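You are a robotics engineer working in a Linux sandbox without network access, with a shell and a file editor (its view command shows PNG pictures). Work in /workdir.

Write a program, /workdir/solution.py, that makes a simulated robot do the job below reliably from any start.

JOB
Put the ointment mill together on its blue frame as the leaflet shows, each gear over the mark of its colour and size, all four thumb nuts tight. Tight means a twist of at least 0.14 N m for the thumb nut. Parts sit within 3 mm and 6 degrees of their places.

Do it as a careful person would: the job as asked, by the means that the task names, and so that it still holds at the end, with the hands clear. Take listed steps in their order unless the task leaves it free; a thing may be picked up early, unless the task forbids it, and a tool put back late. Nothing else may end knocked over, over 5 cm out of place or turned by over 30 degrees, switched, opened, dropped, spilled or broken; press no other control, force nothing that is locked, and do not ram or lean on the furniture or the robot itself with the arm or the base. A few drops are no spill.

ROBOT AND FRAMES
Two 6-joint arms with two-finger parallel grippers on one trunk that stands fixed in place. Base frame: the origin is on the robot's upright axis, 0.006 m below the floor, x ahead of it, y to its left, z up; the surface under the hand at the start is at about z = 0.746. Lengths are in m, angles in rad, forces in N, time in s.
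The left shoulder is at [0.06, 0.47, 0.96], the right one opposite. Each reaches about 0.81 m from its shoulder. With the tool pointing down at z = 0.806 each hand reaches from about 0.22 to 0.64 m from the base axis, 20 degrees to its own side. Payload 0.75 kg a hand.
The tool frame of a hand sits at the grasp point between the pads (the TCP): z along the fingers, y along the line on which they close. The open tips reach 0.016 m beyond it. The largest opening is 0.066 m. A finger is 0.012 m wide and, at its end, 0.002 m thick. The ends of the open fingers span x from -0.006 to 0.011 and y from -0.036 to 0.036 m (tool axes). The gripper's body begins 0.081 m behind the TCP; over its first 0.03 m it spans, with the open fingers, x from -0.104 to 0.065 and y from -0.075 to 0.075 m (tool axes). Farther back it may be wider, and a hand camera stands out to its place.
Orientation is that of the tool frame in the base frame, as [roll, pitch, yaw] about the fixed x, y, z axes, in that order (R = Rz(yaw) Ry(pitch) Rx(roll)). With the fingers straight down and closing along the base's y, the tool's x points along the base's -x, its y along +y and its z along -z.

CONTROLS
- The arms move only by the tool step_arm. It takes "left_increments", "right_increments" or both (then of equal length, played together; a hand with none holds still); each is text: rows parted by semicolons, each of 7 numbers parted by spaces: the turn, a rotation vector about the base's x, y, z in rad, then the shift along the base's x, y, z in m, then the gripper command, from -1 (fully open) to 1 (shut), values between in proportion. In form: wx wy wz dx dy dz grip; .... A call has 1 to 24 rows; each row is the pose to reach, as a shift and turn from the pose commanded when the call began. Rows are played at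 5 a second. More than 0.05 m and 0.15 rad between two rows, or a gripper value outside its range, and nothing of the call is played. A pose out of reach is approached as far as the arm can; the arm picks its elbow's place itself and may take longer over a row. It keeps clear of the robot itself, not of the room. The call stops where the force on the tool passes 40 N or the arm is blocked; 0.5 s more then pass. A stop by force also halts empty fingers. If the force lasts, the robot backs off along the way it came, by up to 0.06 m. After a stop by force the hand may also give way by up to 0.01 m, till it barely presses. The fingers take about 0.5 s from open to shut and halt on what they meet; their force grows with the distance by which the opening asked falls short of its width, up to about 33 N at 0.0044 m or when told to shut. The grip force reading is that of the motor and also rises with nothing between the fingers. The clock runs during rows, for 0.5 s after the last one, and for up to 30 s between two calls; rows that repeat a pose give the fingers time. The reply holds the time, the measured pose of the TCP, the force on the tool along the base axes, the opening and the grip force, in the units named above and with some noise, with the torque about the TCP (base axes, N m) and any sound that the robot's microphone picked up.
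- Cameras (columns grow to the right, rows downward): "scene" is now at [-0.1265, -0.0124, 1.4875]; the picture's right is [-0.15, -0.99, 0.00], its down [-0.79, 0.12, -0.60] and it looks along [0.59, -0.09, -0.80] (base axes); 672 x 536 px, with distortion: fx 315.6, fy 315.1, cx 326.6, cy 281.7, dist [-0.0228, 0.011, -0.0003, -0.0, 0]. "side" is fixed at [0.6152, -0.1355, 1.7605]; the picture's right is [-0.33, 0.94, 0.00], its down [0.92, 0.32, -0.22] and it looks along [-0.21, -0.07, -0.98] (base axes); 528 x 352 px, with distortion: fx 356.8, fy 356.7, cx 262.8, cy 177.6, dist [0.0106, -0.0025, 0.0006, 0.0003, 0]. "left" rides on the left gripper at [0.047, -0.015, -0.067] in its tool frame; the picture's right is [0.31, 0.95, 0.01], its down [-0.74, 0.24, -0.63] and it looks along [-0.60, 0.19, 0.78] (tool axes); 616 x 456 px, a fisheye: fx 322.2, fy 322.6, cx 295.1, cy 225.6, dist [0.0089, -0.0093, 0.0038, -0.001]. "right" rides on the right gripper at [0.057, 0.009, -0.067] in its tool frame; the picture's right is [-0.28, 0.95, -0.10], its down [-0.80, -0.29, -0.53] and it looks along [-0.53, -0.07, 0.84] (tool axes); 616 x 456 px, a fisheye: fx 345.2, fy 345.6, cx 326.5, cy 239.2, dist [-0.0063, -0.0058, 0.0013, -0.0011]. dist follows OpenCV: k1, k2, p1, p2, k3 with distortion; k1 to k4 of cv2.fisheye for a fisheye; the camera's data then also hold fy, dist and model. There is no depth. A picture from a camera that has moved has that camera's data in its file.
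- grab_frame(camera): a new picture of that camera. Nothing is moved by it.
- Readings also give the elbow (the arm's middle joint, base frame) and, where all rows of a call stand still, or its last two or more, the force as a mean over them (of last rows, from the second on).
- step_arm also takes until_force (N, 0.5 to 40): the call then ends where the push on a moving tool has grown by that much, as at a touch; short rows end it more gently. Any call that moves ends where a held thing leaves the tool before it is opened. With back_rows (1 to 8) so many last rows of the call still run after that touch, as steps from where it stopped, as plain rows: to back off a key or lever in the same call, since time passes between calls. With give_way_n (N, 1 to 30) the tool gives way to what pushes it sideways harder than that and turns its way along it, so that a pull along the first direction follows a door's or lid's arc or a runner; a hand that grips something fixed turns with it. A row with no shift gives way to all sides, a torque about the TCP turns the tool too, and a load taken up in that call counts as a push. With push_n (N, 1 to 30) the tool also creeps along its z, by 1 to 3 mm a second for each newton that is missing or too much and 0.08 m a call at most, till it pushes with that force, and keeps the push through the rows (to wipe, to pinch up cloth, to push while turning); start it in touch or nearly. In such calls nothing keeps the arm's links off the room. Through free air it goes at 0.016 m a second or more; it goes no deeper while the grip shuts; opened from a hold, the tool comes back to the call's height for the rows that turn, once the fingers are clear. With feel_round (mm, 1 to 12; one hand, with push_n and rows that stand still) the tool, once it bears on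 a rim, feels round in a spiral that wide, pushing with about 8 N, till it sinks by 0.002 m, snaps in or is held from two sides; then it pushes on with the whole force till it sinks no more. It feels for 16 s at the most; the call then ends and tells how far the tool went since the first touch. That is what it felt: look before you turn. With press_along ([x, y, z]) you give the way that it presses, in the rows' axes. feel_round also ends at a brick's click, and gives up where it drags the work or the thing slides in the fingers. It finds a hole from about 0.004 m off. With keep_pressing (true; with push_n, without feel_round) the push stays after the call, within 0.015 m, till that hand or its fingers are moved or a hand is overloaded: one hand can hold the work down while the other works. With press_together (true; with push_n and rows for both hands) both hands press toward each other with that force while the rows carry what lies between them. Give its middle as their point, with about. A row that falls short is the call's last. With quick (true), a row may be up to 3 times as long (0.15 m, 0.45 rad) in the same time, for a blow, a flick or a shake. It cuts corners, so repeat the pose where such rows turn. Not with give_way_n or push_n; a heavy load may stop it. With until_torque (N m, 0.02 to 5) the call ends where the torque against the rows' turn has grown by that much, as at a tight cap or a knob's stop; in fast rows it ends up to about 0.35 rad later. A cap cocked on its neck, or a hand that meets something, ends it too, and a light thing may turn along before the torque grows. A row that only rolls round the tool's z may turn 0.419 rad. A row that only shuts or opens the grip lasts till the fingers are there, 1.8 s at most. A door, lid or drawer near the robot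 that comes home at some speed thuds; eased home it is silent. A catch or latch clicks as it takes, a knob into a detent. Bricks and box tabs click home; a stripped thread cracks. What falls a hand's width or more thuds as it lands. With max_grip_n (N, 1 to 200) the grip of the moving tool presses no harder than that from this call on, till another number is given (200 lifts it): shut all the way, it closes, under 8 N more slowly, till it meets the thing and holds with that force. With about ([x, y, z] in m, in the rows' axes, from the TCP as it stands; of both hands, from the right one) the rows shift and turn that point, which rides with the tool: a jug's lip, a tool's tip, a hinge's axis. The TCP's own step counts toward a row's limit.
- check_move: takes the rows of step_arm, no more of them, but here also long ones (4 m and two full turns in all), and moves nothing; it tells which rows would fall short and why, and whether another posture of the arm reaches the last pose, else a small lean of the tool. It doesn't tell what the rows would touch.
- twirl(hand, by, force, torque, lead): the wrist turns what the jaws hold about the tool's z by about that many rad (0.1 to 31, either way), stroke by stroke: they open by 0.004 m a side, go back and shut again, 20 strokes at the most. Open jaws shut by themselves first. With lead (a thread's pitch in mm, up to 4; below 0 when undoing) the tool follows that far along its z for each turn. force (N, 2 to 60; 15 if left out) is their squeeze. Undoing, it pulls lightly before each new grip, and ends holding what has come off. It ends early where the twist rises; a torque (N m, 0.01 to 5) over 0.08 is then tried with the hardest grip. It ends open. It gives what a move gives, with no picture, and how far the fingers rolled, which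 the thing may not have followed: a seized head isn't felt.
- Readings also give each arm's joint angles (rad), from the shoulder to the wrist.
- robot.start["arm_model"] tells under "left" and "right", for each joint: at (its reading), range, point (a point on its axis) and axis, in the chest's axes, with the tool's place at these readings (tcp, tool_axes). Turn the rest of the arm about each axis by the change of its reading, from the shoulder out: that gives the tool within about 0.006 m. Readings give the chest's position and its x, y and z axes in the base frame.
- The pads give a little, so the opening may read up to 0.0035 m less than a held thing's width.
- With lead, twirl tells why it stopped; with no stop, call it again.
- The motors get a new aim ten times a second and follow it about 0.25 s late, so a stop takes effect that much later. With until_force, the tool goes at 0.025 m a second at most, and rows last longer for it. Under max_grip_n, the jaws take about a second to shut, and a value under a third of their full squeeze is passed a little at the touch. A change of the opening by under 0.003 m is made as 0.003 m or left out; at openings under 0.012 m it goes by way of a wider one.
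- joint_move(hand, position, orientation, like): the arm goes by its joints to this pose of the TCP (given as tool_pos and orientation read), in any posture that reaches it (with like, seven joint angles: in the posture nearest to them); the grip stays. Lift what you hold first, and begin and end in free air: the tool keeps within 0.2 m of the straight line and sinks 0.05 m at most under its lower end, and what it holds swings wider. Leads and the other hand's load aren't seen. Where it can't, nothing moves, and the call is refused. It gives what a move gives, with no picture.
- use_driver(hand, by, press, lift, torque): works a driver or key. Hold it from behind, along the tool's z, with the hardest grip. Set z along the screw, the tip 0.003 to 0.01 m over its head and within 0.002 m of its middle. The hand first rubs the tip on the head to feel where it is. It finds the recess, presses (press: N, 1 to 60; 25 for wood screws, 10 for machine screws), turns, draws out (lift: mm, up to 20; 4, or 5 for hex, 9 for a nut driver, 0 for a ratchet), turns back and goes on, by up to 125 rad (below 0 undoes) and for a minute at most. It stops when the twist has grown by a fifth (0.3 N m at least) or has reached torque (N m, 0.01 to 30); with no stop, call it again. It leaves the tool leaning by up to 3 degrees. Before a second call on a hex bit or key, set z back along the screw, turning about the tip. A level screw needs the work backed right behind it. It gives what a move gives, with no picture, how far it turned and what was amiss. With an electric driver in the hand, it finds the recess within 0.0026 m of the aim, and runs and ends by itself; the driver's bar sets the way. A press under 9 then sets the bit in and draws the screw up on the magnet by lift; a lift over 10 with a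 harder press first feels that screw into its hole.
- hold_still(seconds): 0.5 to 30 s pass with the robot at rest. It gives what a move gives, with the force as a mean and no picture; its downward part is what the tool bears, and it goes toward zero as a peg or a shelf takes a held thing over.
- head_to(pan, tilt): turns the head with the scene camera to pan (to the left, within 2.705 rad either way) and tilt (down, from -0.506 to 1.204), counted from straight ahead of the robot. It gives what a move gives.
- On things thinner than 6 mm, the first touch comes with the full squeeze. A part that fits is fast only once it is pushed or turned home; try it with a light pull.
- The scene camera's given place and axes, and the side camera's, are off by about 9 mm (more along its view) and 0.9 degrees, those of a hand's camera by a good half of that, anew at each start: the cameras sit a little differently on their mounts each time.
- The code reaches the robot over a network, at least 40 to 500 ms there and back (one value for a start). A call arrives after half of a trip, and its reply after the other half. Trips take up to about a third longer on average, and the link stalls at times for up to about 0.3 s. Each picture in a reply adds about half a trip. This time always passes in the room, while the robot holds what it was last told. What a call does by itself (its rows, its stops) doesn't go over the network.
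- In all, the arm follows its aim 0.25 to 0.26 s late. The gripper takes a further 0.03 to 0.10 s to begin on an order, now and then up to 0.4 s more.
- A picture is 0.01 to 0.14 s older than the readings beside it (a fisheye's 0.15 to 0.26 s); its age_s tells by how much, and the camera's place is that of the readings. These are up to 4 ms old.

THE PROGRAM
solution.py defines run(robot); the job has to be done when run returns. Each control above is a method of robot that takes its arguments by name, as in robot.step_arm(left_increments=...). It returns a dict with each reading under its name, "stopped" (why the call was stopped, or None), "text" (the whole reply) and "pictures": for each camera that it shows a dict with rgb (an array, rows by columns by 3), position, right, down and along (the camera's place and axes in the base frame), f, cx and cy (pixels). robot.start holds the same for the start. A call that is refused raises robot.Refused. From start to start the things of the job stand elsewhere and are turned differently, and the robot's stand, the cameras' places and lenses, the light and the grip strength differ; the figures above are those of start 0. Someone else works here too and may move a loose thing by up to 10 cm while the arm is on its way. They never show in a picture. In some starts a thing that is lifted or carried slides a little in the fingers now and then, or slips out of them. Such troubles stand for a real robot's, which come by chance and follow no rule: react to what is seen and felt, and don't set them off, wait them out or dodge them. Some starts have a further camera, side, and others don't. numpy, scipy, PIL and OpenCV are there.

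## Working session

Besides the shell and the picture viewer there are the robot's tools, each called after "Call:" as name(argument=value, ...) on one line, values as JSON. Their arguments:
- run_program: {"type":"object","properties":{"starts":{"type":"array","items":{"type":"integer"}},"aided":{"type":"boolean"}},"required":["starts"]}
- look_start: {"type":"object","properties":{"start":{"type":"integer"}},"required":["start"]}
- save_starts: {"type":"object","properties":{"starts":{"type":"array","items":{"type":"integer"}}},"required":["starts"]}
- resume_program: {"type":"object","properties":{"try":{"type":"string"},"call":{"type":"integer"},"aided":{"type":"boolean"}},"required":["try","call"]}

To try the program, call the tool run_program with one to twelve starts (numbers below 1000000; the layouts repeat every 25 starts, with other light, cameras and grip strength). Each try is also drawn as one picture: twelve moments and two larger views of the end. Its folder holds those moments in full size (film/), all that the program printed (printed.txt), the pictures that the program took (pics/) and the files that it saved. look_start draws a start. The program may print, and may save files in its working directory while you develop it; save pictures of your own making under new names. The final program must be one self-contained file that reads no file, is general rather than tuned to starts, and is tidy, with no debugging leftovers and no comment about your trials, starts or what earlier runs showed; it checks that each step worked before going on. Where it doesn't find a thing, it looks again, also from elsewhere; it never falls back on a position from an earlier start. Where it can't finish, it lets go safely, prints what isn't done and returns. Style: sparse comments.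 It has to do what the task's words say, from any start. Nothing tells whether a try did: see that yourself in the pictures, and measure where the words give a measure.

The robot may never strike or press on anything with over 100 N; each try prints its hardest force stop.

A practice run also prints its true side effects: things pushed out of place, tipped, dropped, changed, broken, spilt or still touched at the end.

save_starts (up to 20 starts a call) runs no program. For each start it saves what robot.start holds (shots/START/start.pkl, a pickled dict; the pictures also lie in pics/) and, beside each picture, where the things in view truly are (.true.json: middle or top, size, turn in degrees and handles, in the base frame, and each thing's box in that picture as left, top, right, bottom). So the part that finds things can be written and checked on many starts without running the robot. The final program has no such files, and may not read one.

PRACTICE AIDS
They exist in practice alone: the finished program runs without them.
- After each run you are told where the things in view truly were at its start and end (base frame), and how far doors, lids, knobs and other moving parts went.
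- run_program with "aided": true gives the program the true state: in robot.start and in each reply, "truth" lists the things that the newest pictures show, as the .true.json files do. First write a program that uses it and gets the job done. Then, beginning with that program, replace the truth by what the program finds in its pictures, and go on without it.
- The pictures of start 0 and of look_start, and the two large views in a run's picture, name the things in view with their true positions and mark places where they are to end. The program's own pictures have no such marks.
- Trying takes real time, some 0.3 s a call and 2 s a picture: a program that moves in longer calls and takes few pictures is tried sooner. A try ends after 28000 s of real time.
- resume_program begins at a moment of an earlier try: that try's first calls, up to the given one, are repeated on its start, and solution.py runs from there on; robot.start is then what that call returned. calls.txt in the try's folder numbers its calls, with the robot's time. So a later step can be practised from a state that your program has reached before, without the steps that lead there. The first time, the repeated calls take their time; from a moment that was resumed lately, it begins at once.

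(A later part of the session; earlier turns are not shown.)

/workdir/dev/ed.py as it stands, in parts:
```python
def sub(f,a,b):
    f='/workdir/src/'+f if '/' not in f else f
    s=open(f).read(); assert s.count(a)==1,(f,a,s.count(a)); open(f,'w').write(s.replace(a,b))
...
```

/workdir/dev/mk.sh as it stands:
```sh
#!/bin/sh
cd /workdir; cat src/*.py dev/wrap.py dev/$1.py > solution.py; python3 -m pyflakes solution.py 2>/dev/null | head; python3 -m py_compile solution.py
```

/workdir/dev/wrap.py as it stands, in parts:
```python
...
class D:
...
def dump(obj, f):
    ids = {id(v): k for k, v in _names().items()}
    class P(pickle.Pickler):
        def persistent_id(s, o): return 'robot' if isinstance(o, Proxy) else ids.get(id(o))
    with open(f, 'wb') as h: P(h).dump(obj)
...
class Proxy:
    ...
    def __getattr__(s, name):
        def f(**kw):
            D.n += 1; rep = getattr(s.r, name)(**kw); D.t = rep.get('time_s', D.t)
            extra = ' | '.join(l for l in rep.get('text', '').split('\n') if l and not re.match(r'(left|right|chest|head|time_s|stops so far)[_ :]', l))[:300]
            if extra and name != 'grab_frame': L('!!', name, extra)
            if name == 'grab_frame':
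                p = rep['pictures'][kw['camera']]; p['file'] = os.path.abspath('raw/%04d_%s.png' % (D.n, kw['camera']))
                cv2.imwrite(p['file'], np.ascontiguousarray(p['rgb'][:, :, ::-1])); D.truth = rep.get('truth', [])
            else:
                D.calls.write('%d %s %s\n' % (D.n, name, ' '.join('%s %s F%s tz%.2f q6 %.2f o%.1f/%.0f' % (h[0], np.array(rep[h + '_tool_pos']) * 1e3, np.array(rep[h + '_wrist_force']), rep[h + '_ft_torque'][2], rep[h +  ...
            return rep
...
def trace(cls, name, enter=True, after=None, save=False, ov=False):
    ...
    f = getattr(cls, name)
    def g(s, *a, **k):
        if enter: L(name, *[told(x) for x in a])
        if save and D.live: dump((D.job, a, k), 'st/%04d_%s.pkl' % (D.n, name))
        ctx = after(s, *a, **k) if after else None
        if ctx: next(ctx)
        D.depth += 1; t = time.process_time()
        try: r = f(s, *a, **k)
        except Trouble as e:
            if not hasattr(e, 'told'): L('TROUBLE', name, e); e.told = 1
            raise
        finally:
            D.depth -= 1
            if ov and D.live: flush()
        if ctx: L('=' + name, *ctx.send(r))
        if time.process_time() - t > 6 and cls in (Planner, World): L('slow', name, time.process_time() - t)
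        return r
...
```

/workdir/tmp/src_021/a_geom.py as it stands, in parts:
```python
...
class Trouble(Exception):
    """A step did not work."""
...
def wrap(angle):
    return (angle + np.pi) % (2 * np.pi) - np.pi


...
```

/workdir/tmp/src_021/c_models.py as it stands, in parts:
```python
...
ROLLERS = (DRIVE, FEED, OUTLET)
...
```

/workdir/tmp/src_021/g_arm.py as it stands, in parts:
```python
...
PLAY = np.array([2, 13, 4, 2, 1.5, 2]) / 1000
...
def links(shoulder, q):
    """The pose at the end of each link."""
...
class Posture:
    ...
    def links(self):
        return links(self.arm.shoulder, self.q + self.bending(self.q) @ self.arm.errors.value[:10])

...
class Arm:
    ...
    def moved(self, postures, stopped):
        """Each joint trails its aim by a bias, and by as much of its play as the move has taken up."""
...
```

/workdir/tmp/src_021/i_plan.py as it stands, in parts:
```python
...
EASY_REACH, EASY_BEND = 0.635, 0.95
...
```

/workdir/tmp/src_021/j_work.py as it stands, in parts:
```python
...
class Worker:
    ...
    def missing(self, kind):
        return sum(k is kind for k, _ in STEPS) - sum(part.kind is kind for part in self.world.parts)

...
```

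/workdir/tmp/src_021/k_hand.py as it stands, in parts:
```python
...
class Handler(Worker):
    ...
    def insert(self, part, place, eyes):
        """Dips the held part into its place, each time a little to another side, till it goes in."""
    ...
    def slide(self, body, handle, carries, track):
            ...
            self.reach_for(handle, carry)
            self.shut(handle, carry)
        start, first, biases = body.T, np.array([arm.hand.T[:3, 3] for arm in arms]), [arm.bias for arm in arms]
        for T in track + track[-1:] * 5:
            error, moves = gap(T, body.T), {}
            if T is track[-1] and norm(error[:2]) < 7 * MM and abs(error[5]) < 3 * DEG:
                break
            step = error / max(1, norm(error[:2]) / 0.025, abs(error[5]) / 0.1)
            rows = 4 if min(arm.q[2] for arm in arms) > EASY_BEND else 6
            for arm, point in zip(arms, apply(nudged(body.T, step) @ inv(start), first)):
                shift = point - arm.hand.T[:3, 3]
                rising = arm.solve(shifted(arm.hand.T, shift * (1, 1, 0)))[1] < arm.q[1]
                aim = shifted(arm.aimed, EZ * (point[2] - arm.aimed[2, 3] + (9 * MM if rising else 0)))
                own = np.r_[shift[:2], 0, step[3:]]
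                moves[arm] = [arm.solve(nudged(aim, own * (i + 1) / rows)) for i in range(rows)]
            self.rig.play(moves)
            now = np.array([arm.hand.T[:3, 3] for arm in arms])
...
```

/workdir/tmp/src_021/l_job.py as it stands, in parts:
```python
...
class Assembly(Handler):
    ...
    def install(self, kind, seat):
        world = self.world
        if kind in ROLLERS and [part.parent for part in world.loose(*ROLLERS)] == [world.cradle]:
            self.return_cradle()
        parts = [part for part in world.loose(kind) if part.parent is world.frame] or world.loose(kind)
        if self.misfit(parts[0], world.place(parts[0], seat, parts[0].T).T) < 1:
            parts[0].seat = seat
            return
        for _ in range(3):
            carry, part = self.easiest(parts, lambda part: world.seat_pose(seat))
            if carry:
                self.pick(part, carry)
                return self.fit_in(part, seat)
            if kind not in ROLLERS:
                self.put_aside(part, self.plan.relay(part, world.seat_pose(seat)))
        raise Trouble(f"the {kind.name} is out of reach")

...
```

```bash
cd /workdir && cat src/g_arm.py
```

```text
# ---------------------------------------------------------------- the arms

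UPPER_ARM, FOREARM, WRIST = 0.3059, 0.3, 0.2
JOINTS = ((EZ, 0), (EY, UPPER_ARM), (EY, FOREARM), (EZ, 0), (EY, WRIST), (EZ, 0))
LOWEST = np.array([-2.0, -0.9, 0.16, -2.2, 0.1, -2.95])
HIGHEST = np.array([2.0, 1.405, 2.6, 2.2, 2.14, 2.95])
STIFFNESS, DRAG = 220, 7.5
DOWN = np.diag([-1.0, 1.0, -1.0])
WIDEST = 0.066
PLAY = np.array([2, 13, 4, 2, 1.5, 2]) / 1000
SCATTER = np.array([1, 2, 4.5, 2.2, 3.5, 2.5]) / 1000
CARE = np.array([1, 1, 0.5, 0.04, 0.04, 0.06])
JOINT_SETS = np.array(list(itertools.product((0, 1), repeat=6)))


def links(shoulder, q):
    """The pose at the end of each link."""
    poses = [pose(shoulder)]
    for (axis, length), angle in zip(JOINTS, q):
        R = rot(axis * angle)
        poses.append(poses[-1] @ pose(R[:, 2] * length, R))
    return poses


def joints_for(shoulder, T, least_bend=0.0):
    """The joint angles for a pose, or for the nearest one at that height where the arm is too short."""
    wrist = T[:3, 3] - WRIST * T[:3, 2] - shoulder
    longest = UPPER_ARM ** 2 + FOREARM ** 2 + 2 * UPPER_ARM * FOREARM * np.cos(least_bend)
    wrist[:2] = capped(wrist[:2], np.sqrt(max(longest - wrist[2] ** 2, 1e-4)))
    elbow = np.arccos(np.clip((wrist @ wrist - UPPER_ARM ** 2 - FOREARM ** 2) / (2 * UPPER_ARM * FOREARM), -1, 1))
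    azimuth = np.arctan2(wrist[1], wrist[0])
    lift = np.arctan2(np.hypot(*wrist[:2]), wrist[2])
    lift -= np.arctan2(FOREARM * np.sin(elbow), UPPER_ARM + FOREARM * np.cos(elbow))
    M = (rot(EZ * azimuth) @ rot(EY * (lift + elbow))).T @ T[:3, :3]
    return np.array([azimuth, lift, elbow, np.arctan2(M[1, 2], M[0, 2]), np.arccos(np.clip(M[2, 2], -1, 1)),
                     np.arctan2(M[2, 1], -M[2, 0])])


def flipped(q):
    """The other posture of the wrist for the same pose."""
    return np.r_[q[:3], wrap(q[3] + np.pi), -q[4], wrap(q[5] + np.pi)]


class Posture:
    """Where the tool truly is at given joint readings, by the arm's estimated errors."""

    SPREAD = np.r_[[0.012] * 3, [0.04] * 3, [0.008] * 2, [0.005] * 2, [4 * MM] * 3, [0.002] * 2]

    def __init__(self, arm, q):
        self.arm, self.q = arm, q

    @staticmethod
    def bending(q):
        """How the joints' zero errors and their sag under gravity enter the angles."""
        load = np.zeros((6, 4))
        level, upright = np.sin(q[1] + q[2]), np.cos(q[1] + q[2])
        load[1, 0] = 0.6 * np.sin(q[1]) + 0.4 * level - 0.8
        load[2, 1] = level - 0.9
        load[3, 2] = level * np.sin(q[3]) * np.sin(q[4])
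        load[4, 3] = level * np.cos(q[3]) * np.cos(q[4]) + upright * np.sin(q[4])
        return np.c_[np.eye(6), load]

    def links(self):
        return links(self.arm.shoulder, self.q + self.bending(self.q) @ self.arm.errors.value[:10])

    @property
    def T(self):
        return self.arm.footing() @ self.links()[-1]

    def joint_twists(self):
        return np.array([twist_matrix(T)[:, 3:] @ axis for T, (axis, _) in zip(self.links(), JOINTS)]).T

    def twists(self):
        footing = twist_matrix(pose(self.arm.shoulder))[:, :5]
        return [(self.arm.errors, np.c_[self.joint_twists() @ self.bending(self.q), footing])]

    def slack(self):
        """How far the hand may still be from that, in its own axes."""
        joints = np.linalg.solve(twist_matrix(self.T), self.joint_twists()) * np.repeat([0.001, 0.002], 3)
        return np.c_[joints, np.diag(np.repeat([0.2 * MM, 0.0005], 3))]


class Arm:
    """One arm: its readings, its estimated errors and its moves."""

    def __init__(self, rig, name):
        self.rig, self.name = rig, name
        self.side = 1 if name == "left" else -1
        self.shoulder = np.array([0.06, 0.47 * self.side, 0.96])
        self.parking = pose((0.33, 0.45 * self.side, 1.06), DOWN)
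        self.errors = Numbers(np.zeros(len(Posture.SPREAD)))
        self.hand, self.q = Node(None, np.eye(4)), np.zeros(6)
        self.grip, self.width, self.load, self.other, self.view = WIDEST, 0.0, None, None, None
        self.read(rig.robot.start)
        self.aim, self.adrift, self.bias, self.taken_up = self.q, True, np.zeros(6), np.zeros(6)
        self.mount = Offset(inv(self.hand.T) @ camera_pose(rig.picture(name, rig.robot.start)))
        rig.belief.start(self.errors, Posture.SPREAD)
        rig.belief.start(self.mount, [4 * MM] * 3 + [0.4 * DEG] * 3)

    def read(self, reply):
        def value(key):
            return np.array(reply[f"{self.name}_{key}"], float)

        R = Rotation.from_euler("xyz", value("orientation")).as_matrix()
        q = joints_for(self.shoulder, pose(value("tool_pos"), R))
        self.opening, self.angles = float(value("opening")), value("joint angles")
        self.force, self.twist = value("wrist_force"), value("ft_torque")[2]
        q = flipped(q) if self.angles[5] < 0 else q
        if norm(q - self.q) > 1e-4:
            keep, self.q = np.exp(-2 * norm(q - self.q)), q
            self.hand.parent = Posture(self, q)
            slack = self.hand.parent.slack() * (2 if self.load else 1)
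            self.hand.offset = self.rig.belief.pass_on(self.hand.offset, keep, slack)

    def bodies(self):
        """The fingers, the palm and the forearm as they stand now."""
        hand = Node(self.hand.parent, self.hand.offset)
        return [*(Body("finger", FINGERS[side], hand, pose(EY * side * self.opening / 2)) for side in (-1, 1)),
                Body("palm", PALM, hand, np.eye(4)), Body("forearm", LINK, None, links(self.shoulder, self.q)[3])]

    def footing(self):
        errors = self.errors.value
        return shifted(turned(np.eye(4), np.r_[errors[13:], 0], self.shoulder), errors[10:13])

    def pose_at(self, q):
        return Posture(self, q).T @ self.hand.offset.value

    @property
    def aimed(self):
        return self.pose_at(self.aim)

    def solve(self, T, bend=LOWEST[2]):
        errors = self.errors.value[:10]
        true = joints_for(self.shoulder, inv(self.footing()) @ T @ inv(self.hand.offset.value), bend + errors[2])
        return true - Posture.bending(true - Posture.bending(true) @ errors) @ errors

    def give(self, T):
        """How far a newton moves the hand up or down at this pose."""
        return norm(T[:2, 3] - self.shoulder[:2]) ** 2 / STIFFNESS

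    def sag(self, T):
        """How far the rising hand trails its aim."""
        return (DRAG + (self.load.kind.weight if self.load else 0)) * self.give(T) + 2 * MM

    @staticmethod
    def room(q):
        """How far the joints are from their limits."""
        return min((q - LOWEST).min(), (HIGHEST - q).min())

    def rows(self, postures):
        """The text for step_arm that leads through these joint postures."""
        start, turn, rows = links(self.shoulder, self.aim)[-1], np.zeros(3), []
        for q in postures:
            step = gap(links(self.shoulder, q)[-1], start)
            turn = min(step[3:], step[3:] - 2 * np.pi * unit(step[3:]), key=lambda vector: norm(vector - turn))
            rows.append(" ".join(f"{x:.5f}" for x in np.r_[turn, step[:3], 1 - 2 * self.grip / WIDEST]))
        return ";".join(rows)

    def moved(self, postures, stopped):
        """Each joint trails its aim by a bias, and by as much of its play as the move has taken up."""
        for q in postures:
            self.aim, self.taken_up = q, np.clip(self.taken_up + q - self.aim, -PLAY, PLAY)
        if stopped:
            self.aim, self.adrift = self.q, True
        else:
            self.bias = self.aim - self.q - self.taken_up

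    def follow(self, waypoints, pace=0.04):
        """Goes through the postures at `pace` metres a row; false where the move was stopped."""
        postures, shares = [self.aim], np.linspace(0, 1, 13)
        for q in np.clip(waypoints, LOWEST - 0.02, HIGHEST + 0.02):
            way = postures[-1] + shares[:, None] * (q - postures[-1])
            poses = [links(self.shoulder, between)[-1] for between in way]
            steps = np.array([gap(B, A) for A, B in zip(poses, poses[1:])])
            # A nearly straight elbow has to go slowly, or its friction reads as a blow.
            elbow = abs(np.diff(way[:, 2])) / (6 * pace * np.maximum(way[1:, 2], 0.5) ** 3)
            rows = np.max([norm(steps[:, :3]) / pace, norm(steps[:, 3:]) / 0.135, elbow + 1e-9], 0).cumsum()
            chosen = np.interp(np.linspace(0, rows[-1], int(rows[-1]) + 2)[1:], np.r_[0, rows], shares)
            postures += [way[0] + share * (q - way[0]) for share in chosen]
        return all(self.rig.play({self: postures[i:i + 24]}) for i in range(1, len(postures), 24))

    def roll(self, angle):
        """Turns the last joint alone, to this angle."""
        angles = np.linspace(self.aim[5], angle, int(abs(angle - self.aim[5]) / 0.405) + 2)[1:]
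        if not self.rig.play({self: [np.r_[self.aim[:5], a] for a in angles]}):
            raise Trouble(f"the {self.name} hand was stopped while it turned")

    def anchor(self):
        """At first, and after a stop, the commanded pose is known only roughly; a move by the joints sets it anew."""
        T = links(self.shoulder, self.aim)[-1]
        with contextlib.suppress(Trouble):
            self.rig.call("joint_move", hand=self.name, position=T[:3, 3].tolist(), like=self.angles.tolist(),
                          orientation=Rotation.from_matrix(T[:3, :3]).as_euler("xyz").tolist())
            self.adrift = False

    def way(self, shift, turn=(0, 0, 0), about=None, pace=0.012):
        """Postures that move the aim along a straight line."""
        start = self.aimed
        end = shifted(turned(start, turn, start[:3, 3] if about is None else about), shift)
        return [self.solve(T) for T in line(start, end, pace)]

    def glide(self, shift, pace=0.01):
        return self.follow(self.way(shift, pace=pace))

    def rise(self, shift):
        return self.glide(shift + EZ * (self.sag(self.hand.T) - (self.aimed - self.hand.T)[2, 3]), 0.009)

    def steer(self, step, about):
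        """A small move. Each joint that turns adds scatter, so only those turn that are worth it."""
        slopes = CARE[:, None] * np.linalg.solve(twist_matrix(pose(about)), self.hand.parent.joint_twists())
        wanted = slopes @ (self.solve(shifted(turned(self.hand.T, step[3:], about), step[:3])) - self.q)
        changes = np.linalg.pinv(slopes * JOINT_SETS[:, None]) @ wanted * JOINT_SETS
        costs = norm(changes @ slopes.T - wanted) ** 2 + JOINT_SETS @ (0.55 * SCATTER * norm(slopes.T)) ** 2
        change = changes[np.argmin(costs + 1e-4 * norm(changes) ** 2)]
        goal, bias, taken_up = self.q + change, self.bias, np.sign(change) * PLAY
        free = self.follow([self.q + bias + 0.7 * taken_up, goal + bias + taken_up], 0.02)
        if free:
            self.bias, self.taken_up = bias + 0.4 * (goal - self.q), taken_up
        return free

    def settle(self, rider, target, within, tries=7):
        """Steers a pose that rides on the hand to the target."""
        bias = self.bias
        for _ in range(tries):
            error = gap(target, rider.T)
            if (norm(error[:2]) < within and abs(error[2]) < within + 0.9 * MM
                    and norm(error[3:5]) < within / 0.06 + 0.012 and abs(error[5]) < within / 0.06):
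                return True
            if not self.steer(error, rider.T[:3, 3]) or abs(self.bias - bias).max() > 0.04:
                self.bias = bias
                raise Trouble(f"the {self.name} hand can't get to its place")
        return False

    def ease(self):
        """In free air the aim can lie no farther from the readings than friction allows."""
        step = gap(self.aimed, self.hand.T)
        if norm(step[:2]) > 0.012 or abs(step[2] - 0.008) > 0.018 or norm(step[3:]) > 0.07:
            self.aim, self.adrift = self.solve(shifted(self.hand.T, EZ * 6 * MM)), True
            return False
        return True

    def relax(self):
        self.steer(np.zeros(6), self.hand.T[:3, 3])

        self.grip = opening
        self.rig.play({self: [self.aim] * 2})

    @property
    def holding(self):
        return self.grip == 0 and max(self.width - 8 * MM, 0.25 * self.width) < self.opening < self.width + 5 * MM


class Rig:
    """The robot's controls and cameras."""

    def __init__(self, robot, belief):
        self.robot, self.belief, self.head, self.still = robot, belief, None, True
        self.arms = [Arm(self, name) for name in HANDS]
        self.arms[0].other, self.arms[1].other = self.arms[::-1]

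    def call(self, control, **arguments):
        try:
            reply = getattr(self.robot, control)(**arguments)
        except self.robot.Refused as refusal:
            raise Trouble(f"{control} was refused: {refusal}") from refusal
        self.still = control == "hold_still"
        for arm in self.arms:
            arm.read(reply)
        return reply

    def play(self, moves):
        """One call of step_arm through some postures for each arm; false where it was stopped."""
        stopped = self.call("step_arm", **{f"{arm.name}_increments": arm.rows(way) for arm, way in moves.items()})["stopped"]
        for arm, way in moves.items():
            arm.moved(way, stopped)
        return not stopped

    def picture(self, camera, reply=None):
        if reply is None or camera not in reply["pictures"]:
            if not self.still:
                self.call("hold_still", seconds=0.5)
            reply = self.robot.grab_frame(camera=camera)
        return reply["pictures"][camera]

    def look(self, arm):
        picture = self.picture(arm.name)
        fingers = arm.bodies()[:2]
        arm.view = View(picture, Node(fingers[0].parent, arm.mount), fingers + arm.other.bodies())
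        return arm.view

    def turn_head(self, pan, tilt):
        self.call("head_to", pan=pan, tilt=tilt)
        self.head = None

    def overview(self):
        picture = self.picture("scene")
        self.head = self.head or Node(None, camera_pose(picture))
        return View(picture, self.head, [body for arm in self.arms for body in arm.bodies()])
```

```bash
cd /workdir && cat src/i_plan.py
```

```text
# ---------------------------------------------------------------- planning

Carry = namedtuple("Carry", "cost arm grasp target drop")
BERTH, LEVEL = 0.02, 0.015
EASY_REACH, EASY_BEND = 0.635, 0.95


def hand_solids(T, opening):
    return [Solid(FINGERS[side], T @ pose(EY * side * opening / 2)) for side in (-1, 1)] + [Solid(PALM, T)]


def arm_solids(arm, q, opening):
    return hand_solids(arm.pose_at(q), opening) + [Solid(LINK, links(arm.shoulder, q)[3])]


def clearance(solids, obstacles, enough):
    return min([enough] + [a.clearance(b, enough) for a in solids for b in obstacles])


def way_out(T):
    """The steepest way up that leads straight out from between the fingers."""
    return unit(EZ - T[2, 1] * T[:3, 1])


def outlook(arm, target, distance, azimuth, slant, roll):
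    """The pose of the hand at which its camera has the target just beside the fingertips."""
    R = rot(-EZ * arm.side * azimuth * DEG) @ rot(-EY * slant * DEG)
    eye = target + distance * R[:, 2]
    R = R @ rot(EZ * roll * DEG) @ rot(EY * 18 * DEG) @ DOWN
    return pose(eye - R @ arm.mount.value[:3, 3], R)


def stations(a, b):
    return np.linspace(a, b, int(abs(b - a) @ (0.5, 0.4, 0.2, 0.2, 0.2, 0.1) / 0.025) + 2)


class Planner:
    """Chooses holds and ways that the arms can reach and that touch nothing."""

    def __init__(self, world, arms):
        self.world, self.arms = world, arms

    def hold(self, grasp):
        return pose(grasp.point * self.world.size - grasp.back, grasp.R)

    def opening(self, grasp, play=None):
        return min(WIDEST, grasp.width * self.world.size + (grasp.play if play is None else play))

    def free_space(self, solids, obstacles, enough):
        """The clearance from the obstacles, the robot's stand and the leaflet that leans back behind the work."""
        corners = np.vstack([solid.world(solid.shape.corners) for solid in solids])
        rear = (self.world.rear + 0.35 * (corners[:, 2] - self.world.height) - corners[:, 0]).min()
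        return min(rear, clearance(solids, obstacles + [Solid(STAND, np.eye(4))], enough))

    def grip_space(self, arm, T, opening, obstacles):
        solids = arm_solids(arm, arm.solve(T), opening)
        lowest = [solid.world(solid.shape.corners)[:, 2].min() - self.world.height for solid in solids]
        return min(self.free_space(solids[:2], obstacles, 4 * MM), min(lowest[:2]) + 2 * MM,
                   self.free_space(solids[2:], obstacles, 8 * MM) - 4 * MM, min(lowest[2:]) - 4 * MM)

    @staticmethod
    def strain(arm, T):
        """A cost for working at a pose; infinite where it, or the air above it, is out of reach."""
        if norm(T[:3, 3] - WRIST * T[:3, 2] - arm.shoulder) > UPPER_ARM + FOREARM + 0.01:
            return np.inf
        q = arm.solve(T)
        if arm.room(q) < 0.03 or (q[2] < 0.45 and arm.room(arm.solve(shifted(T, EZ * 0.04))) < 0.01):
            return np.inf
        tight = np.maximum(0, [(0.8 - q[2]) / 0.25, (0.5 - q[4]) / 0.25, (q[1] - 1.25) / 0.12])
        return tight @ tight + 0.2 * q[3] ** 2 + 0.03 * q[5] ** 2 + 1.5 * (1 + T[2, 2])

    def carries(self, part, start, targets, arms, holds):
        """All reachable ways to take the part from `start` to one of the targets, the easiest first."""
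        turns = [pose(R=rot(EZ * 2 * np.pi * i / part.kind.turns)) for i in range(part.kind.turns)]
        found, known = [], {}
        for arm, grasp in itertools.product(arms, holds):
            hold = self.hold(grasp)
            cost = grasp.cost + self.strain(arm, start @ hold)
            for (i, target), turn in itertools.product(enumerate(targets), turns if np.isfinite(cost) else ()):
                key = (arm.name, i, *np.rint(turn @ hold * 999.9).flat)
                if key not in known:
                    known[key] = self.strain(arm, target @ turn @ hold)
                if np.isfinite(known[key]):
                    found.append(Carry(cost + known[key], arm, grasp, target @ turn, 0.0))
        return sorted(found, key=lambda carry: carry.cost)

    def best_carry(self, part, targets, arms=None, holds=None):
        start, obstacles, best, known = part.T, self.world.solids(part), None, {}

        def space(arm, T, opening, own=None):
            key = (arm.name, opening, *np.rint(T * 999.9).flat)
            if key not in known:
                known[key] = self.grip_space(arm, T, opening, obstacles)
                if own is not None and clearance(hand_solids(T, opening), [own], MM) < MM:
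                    known[key] = -1.0
            return known[key]

        for carry in self.carries(part, start, targets, arms or self.arms, holds or part.kind.grasps):
            if best and carry.cost >= best.cost:
                break
            hold = self.hold(carry.grasp)
            taking = space(carry.arm, start @ hold, self.opening(carry.grasp), part.solid(start))
            # The rollers nearly touch, so the fingers may have to let one slide the last bit down its slots.
            for drop in np.arange(0, 15 if part.kind in ROLLERS else 1, 2) * MM if taking > 0.5 * MM else ():
                leaving = space(carry.arm, shifted(carry.target, EZ * drop) @ hold, self.opening(carry.grasp, 3 * MM))
                leaving += 2 * MM * (part.kind in ROLLERS)
                cost = carry.cost + drop / (5 * MM) + sum(max(0, 4 - s / MM) ** 2 / 4 for s in (taking, leaving))
                if leaving > 0.5 * MM and (not best or cost < best.cost):
                    best = carry._replace(cost=cost, drop=drop)
        return best

    @staticmethod
    def swept(arm, q):
        solids = arm_solids(arm, q, max(arm.grip, arm.opening))
        return solids + [arm.load.solid(arm.pose_at(q) @ arm.load.offset.value)] if arm.load else solids

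    def in_air(self, solids, obstacles):
        lowest = min(solid.world(solid.shape.corners)[:, 2].min() for solid in solids)
        return lowest > self.world.height + BERTH and self.free_space(solids, obstacles, BERTH) >= BERTH

    def ascent(self, arm, T, obstacles):
        """Postures at each level above a pose. A stretched arm draws in as it rises, where it has room to."""
        way = [arm.solve(T)]
        for level in range(1, 21):
            above = shifted(arm.pose_at(way[-1]), EZ * LEVEL)
            way.append(arm.solve(above))
            if level > 1 and way[-1][2] < EASY_BEND:
                drawn = arm.solve(above, min(EASY_BEND, way[-2][2] + 0.05))
                if self.free_space(self.swept(arm, drawn), obstacles, 0.01) >= 0.01:
                    way[-1] = drawn
        return way

    def route(self, arm, goal):
        """Postures that lead up, over whatever stands between, and down to just above the goal."""
        obstacles, ends = self.world.solids(arm.load), (arm.hand.T, goal)
        up, down = (self.ascent(arm, T, obstacles) for T in ends)
        for height in min(T[2, 3] for T in ends) + np.arange(20) * LEVEL:
            i, j = (int(np.ceil(max(0, height - T[2, 3]) / LEVEL)) for T in ends)
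            if all(self.in_air(self.swept(arm, q), obstacles) for q in stations(up[i], down[j])):
                break
        way = [(arm.pose_at(q), q[2]) for q in up[i:0:-2][::-1] + down[j:j + 1] + down[j:0:-2] + down[:1] * 2]
        return [arm.solve(shifted(T, EZ * arm.sag(T)), np.clip(bend, LOWEST[2], EASY_BEND)) for T, bend in way]

    def meets_other(self, arm, route, berth=0.04):
        other = self.swept(arm.other, arm.other.q)
        return any(clearance(self.swept(arm, q), other, berth) < berth
                   for a, b in zip(route, route[1:]) for q in stations(a, b)[1:])

    def outlooks(self, arm, target, distances, slants, rolls=(0,)):
        """Poses in free air and in easy reach from which the hand's camera faces the target."""
        obstacles = self.world.solids()
        for angles in itertools.product(distances, range(-30, 136, 15), slants, rolls):
            T = outlook(arm, target, *angles)
            q = arm.solve(T)
            if (arm.room(q) > 0.2 and abs(q[3]) < 1.4
                    and self.in_air(arm_solids(arm, arm.solve(shifted(T, -EZ * 0.01)), WIDEST), obstacles)):
                yield T

    def tour(self, arm, target, count):
        """Outlooks on the target from high up, in postures as unlike as can be."""
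        poses = [T for T in self.outlooks(arm, target, (0.27, 0.35), (15, 30, 42, 54), (-50, 0, 50))
                 if T[2, 3] > self.world.height + 0.185 and T[0, 3] < max(target[0], 0.35)]
        if not poses:
            return []
        postures = np.array([arm.solve(T) for T in poses])
        chosen = [np.argmin(norm(postures - np.median(postures, 0)))]
        while len(chosen) < min(count, len(poses)):
            chosen.append(np.argmax(norm(postures[:, None] - postures[chosen]).min(1)))
        for i in range(1, len(chosen)):
            chosen[i:] = sorted(chosen[i:], key=lambda k: norm(postures[k] - postures[chosen[i - 1]]))
        return [poses[i] for i in chosen]

    def vantage(self, arm, part, poses):
        """Where this hand best watches a part that the other hand takes through these poses."""
        fixed = self.world.solids(part) + [body.solid() for body in arm.other.bodies()]
        subjects = [part.solid(T) for T in poses]
        target, options = np.mean([solid.middle for solid in subjects], 0), []
        for T in self.outlooks(arm, target, (0.17, 0.21, 0.26, 0.32), (35, 50, 65), (-40, 0, 40)):
            view = arm.view.moved(T @ arm.mount.value)
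            apart = norm(np.cross(unit(target - view.eye), unit(target - (arm.other.hand.T @ arm.other.mount.value)[:3, 3])))
            options.append(((0.5 + apart) / np.sqrt(norm(target - view.eye)) - 0.1 * norm(arm.solve(T) - arm.q), T, view))
        best, best_pose = 0.0, None
        for worth, T, view in sorted(options, key=lambda option: -option[0]):
            if worth > best and not self.meets_other(arm, [arm.solve(T)] * 2, 0.06):
                hiding = fixed + hand_solids(T, WIDEST)[:2]
                worth *= np.mean([view.sees(view.edges(s, framed=False)[0][::3], hiding).mean() for s in subjects]) ** 0.7
                if worth > best:
                    best, best_pose = worth, T
        return best_pose

    def free_spots(self, part, keep_out=(), turn=0.0):
        """Poses on the bare table at which the part is clear of all else, and of the solids in `keep_out`."""
        obstacles = self.world.solids(part) + list(keep_out)
        solids = [part.solid(flat_pose(x, y, self.world.height, yaw_of(part.T) + turn))
                  for x in np.arange(0.22, 0.56, 0.02) for y in np.arange(*self.world.sides, 0.02)]
        return [s.T for s in solids if self.world.is_bare(s) and self.free_space([s], obstacles, 0.028) >= 0.028]

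    def ferry(self, part, keep_out, **limits):
        """A carry that sets the part down nearby, well clear of the last of the solids in `keep_out`."""
        def cost(T):
            return norm(gap(T, part.T)[:2]) - 3 * part.solid(T).clearance(keep_out[-1], 0.07) + 3 * max(0, T[0, 3] - 0.48)

        for T in sorted(self.free_spots(part, keep_out), key=cost)[:120:2]:
            carry = self.best_carry(part, [T], **limits)
            if carry:
                return carry
        raise Trouble(f"there is no room to put the {part.name} aside")

    def relay(self, part, target):
        """A carry that sets the part down where it can be taken anew for the target."""
        spots = [T for turn in (0, 60, -60) for T in self.free_spots(part, turn=turn * DEG)[::3]]
        for T in sorted(spots, key=lambda T: norm(gap(T, target)[:2]))[:90]:
            carry = self.best_carry(part, [T])
            with part.supposed(T):
                if carry and self.best_carry(part, [target]):
                    return carry
        raise Trouble(f"the {part.name} is out of reach")

    def work_strain(self, frame):
        """How hard the four nuts are to turn with the frame at this pose."""
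        studs = [self.world.seat_pose(seat, frame)[:3, 3] + EZ * 0.02 for kind, seat in STEPS if kind is NUT]
        return sum(min(self.strain(arm, pose(stud, DOWN)) for arm in self.arms) for stud in studs)

    def blockers(self, body, track):
        """What is in the way of a body that slides along a track, and the cost of clearing it."""
        start, swept = body.solid(), [body.solid(T) for T in track]
        found = [other for other in self.world.bodies if body not in (other, other.parent)
                 and clearance([other.solid()], swept, 0.02) < min(0.02, other.solid().clearance(start, 0.025) - 3 * MM)]
        movable = [part for part in found if part in self.world.loose(*KIT) and part.kind not in ROLLERS]
        return movable, sum(1.5 if part.kind in (NUT, POT) else 3 for part in movable) + 30 * (len(found) - len(movable))

    def frame_track(self):
        """Poses through which to slide the frame to where both hands can work on it, and what is in the way."""
        frame, options = self.world.frame, []
        for x, y, yaw in itertools.product((0.31, 0.33, 0.35), np.arange(-0.13, 0.06, 0.02), (-100, -90, -80)):
            spot = flat_pose(x, y, frame.T[2, 3], yaw * DEG)
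            cost = self.work_strain(spot) + ((y + 0.02) / 0.05) ** 2 + (x - 0.31) / 0.025 + abs(yaw + 90) / 15
            if np.isfinite(cost) and self.free_space([frame.solid(spot)], [], 0.015) >= 0.015:
                for share in (0.5, 0.1):
                    bend = nudged(frame.T, gap(spot, frame.T) * (0.5, share, 0, 0, 0, share))
                    options.append((cost + 0.5 - share, line(frame.T, bend, 0.022) + line(bend, spot, 0.022)))
        best = (np.inf, None, None)
        for cost, track in sorted(options, key=lambda option: option[0]):
            if cost < best[0]:
                blockers, effort = self.blockers(frame, track)
                best = min(best, (cost + effort, track, blockers), key=lambda option: option[0])
        return best[1:]

    def stud_holds(self, track):
        holds = [[grasp for grasp in FRAME.grasps if grasp.point[0] * arm.side < 0] for arm in self.arms]
        return [self.best_carry(self.world.frame, track[-1:], [arm], own) for arm, own in zip(self.arms, holds)]

    def roller_reach(self, cradle):
        """How far the farthest roller is from a shoulder with the cradle at this pose."""
        with self.world.cradle.supposed(cradle):
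            return max(min(norm(roller.T[:2, 3] - arm.shoulder[:2]) for arm in self.arms)
                       for roller in self.world.loose(*ROLLERS))

    def cradle_track(self, reach):
        """Poses through which to draw the cradle till all its rollers are within that reach, and what is in the way."""
        cradle, options = self.world.cradle, []
        for aside in np.array([0.04, 0.02, 0]) * np.sign(cradle.T[1, 3]):
            spots = [shifted(cradle.T, (-nearer, aside, 0)) for nearer in np.arange(0.01, 0.3, 0.005)]
            spot = next((T for T in spots if self.roller_reach(T) < reach), spots[-1])
            track = line(cradle.T, spot, 0.025)
            options.append((track, *self.blockers(cradle, track)))
        return min(options, key=lambda option: option[2])[:2]
```

```bash
cd /workdir && cat dev/ed.py && python3 - <<'EOF'
import sys; sys.path.insert(0,'dev')
from ed import *
sub('src/g_arm.py', '''        T = links(self.shoulder, self.aim)[-1]
        with contextlib.suppress(Trouble):''', '''        T, before = links(self.shoulder, self.aim)[-1], self.q
        with contextlib.suppress(Trouble):''')
sub('src/g_arm.py', '''            self.adrift = False

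''', '''            self.adrift, self.taken_up = False, np.clip(self.taken_up + 3 * (self.q - before), -PLAY, PLAY)
            self.moved([], False)

''')
sub('src/k_hand.py', 'rows = 4 if min(arm.q[2] for arm in arms) > EASY_BEND else 6', 'rows = 6 if min(arm.q[2] for arm in arms) > EASY_BEND else 9')
sub('src/l_job.py', '''        world = self.world
        if kind in ROLLERS and [part''', '''        world = self.world
        if self.missing(kind):
            raise Trouble(f"a {kind.name} is not to be found")
        if kind in ROLLERS and [part''')
sub('dev/wrap.py', '    def g(s, *a, **k):', '    @functools.wraps(f)\n    def g(s, *a, **k):')
sub('dev/wrap.py', "D.truth = rep.get('truth', [])\n", "D.truth = rep.get('truth', []); pickle.dump(D.truth, open(p['file'][:-4] + '.truth', 'wb'))\n")
EOF
dev/mk.sh s1; df -h /workdir | tail -1; du -sh runs/021_start22; free -m
```

```text
def sub(f,a,b):
    f='/workdir/src/'+f if '/' not in f else f
    s=open(f).read(); assert s.count(a)==1,(f,a,s.count(a)); open(f,'w').write(s.replace(a,b))
def redef(f,name,new):
    """replace a function or method by name"""
    import ast
    f='/workdir/src/'+f; s=open(f).read(); N=[n for n in ast.walk(ast.parse(s)) if isinstance(n,ast.FunctionDef) and n.name==name]; assert len(N)==1,(f,name,len(N))
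    n=N[0]; L=s.split('\n'); a=min([n.lineno]+[d.lineno for d in n.decorator_list])-1
    L[a:n.end_lineno+(not new)]=new.strip('\n').split('\n') if new else []; open(f,'w').write('\n'.join(L))
/dev/vda        252G  2.9G   79G   4% /
212M	runs/021_start22
               total        used        free      shared  buff/cache   available
Mem:            3984         314        3726          13         136        3670
Swap:              0           0           0
```

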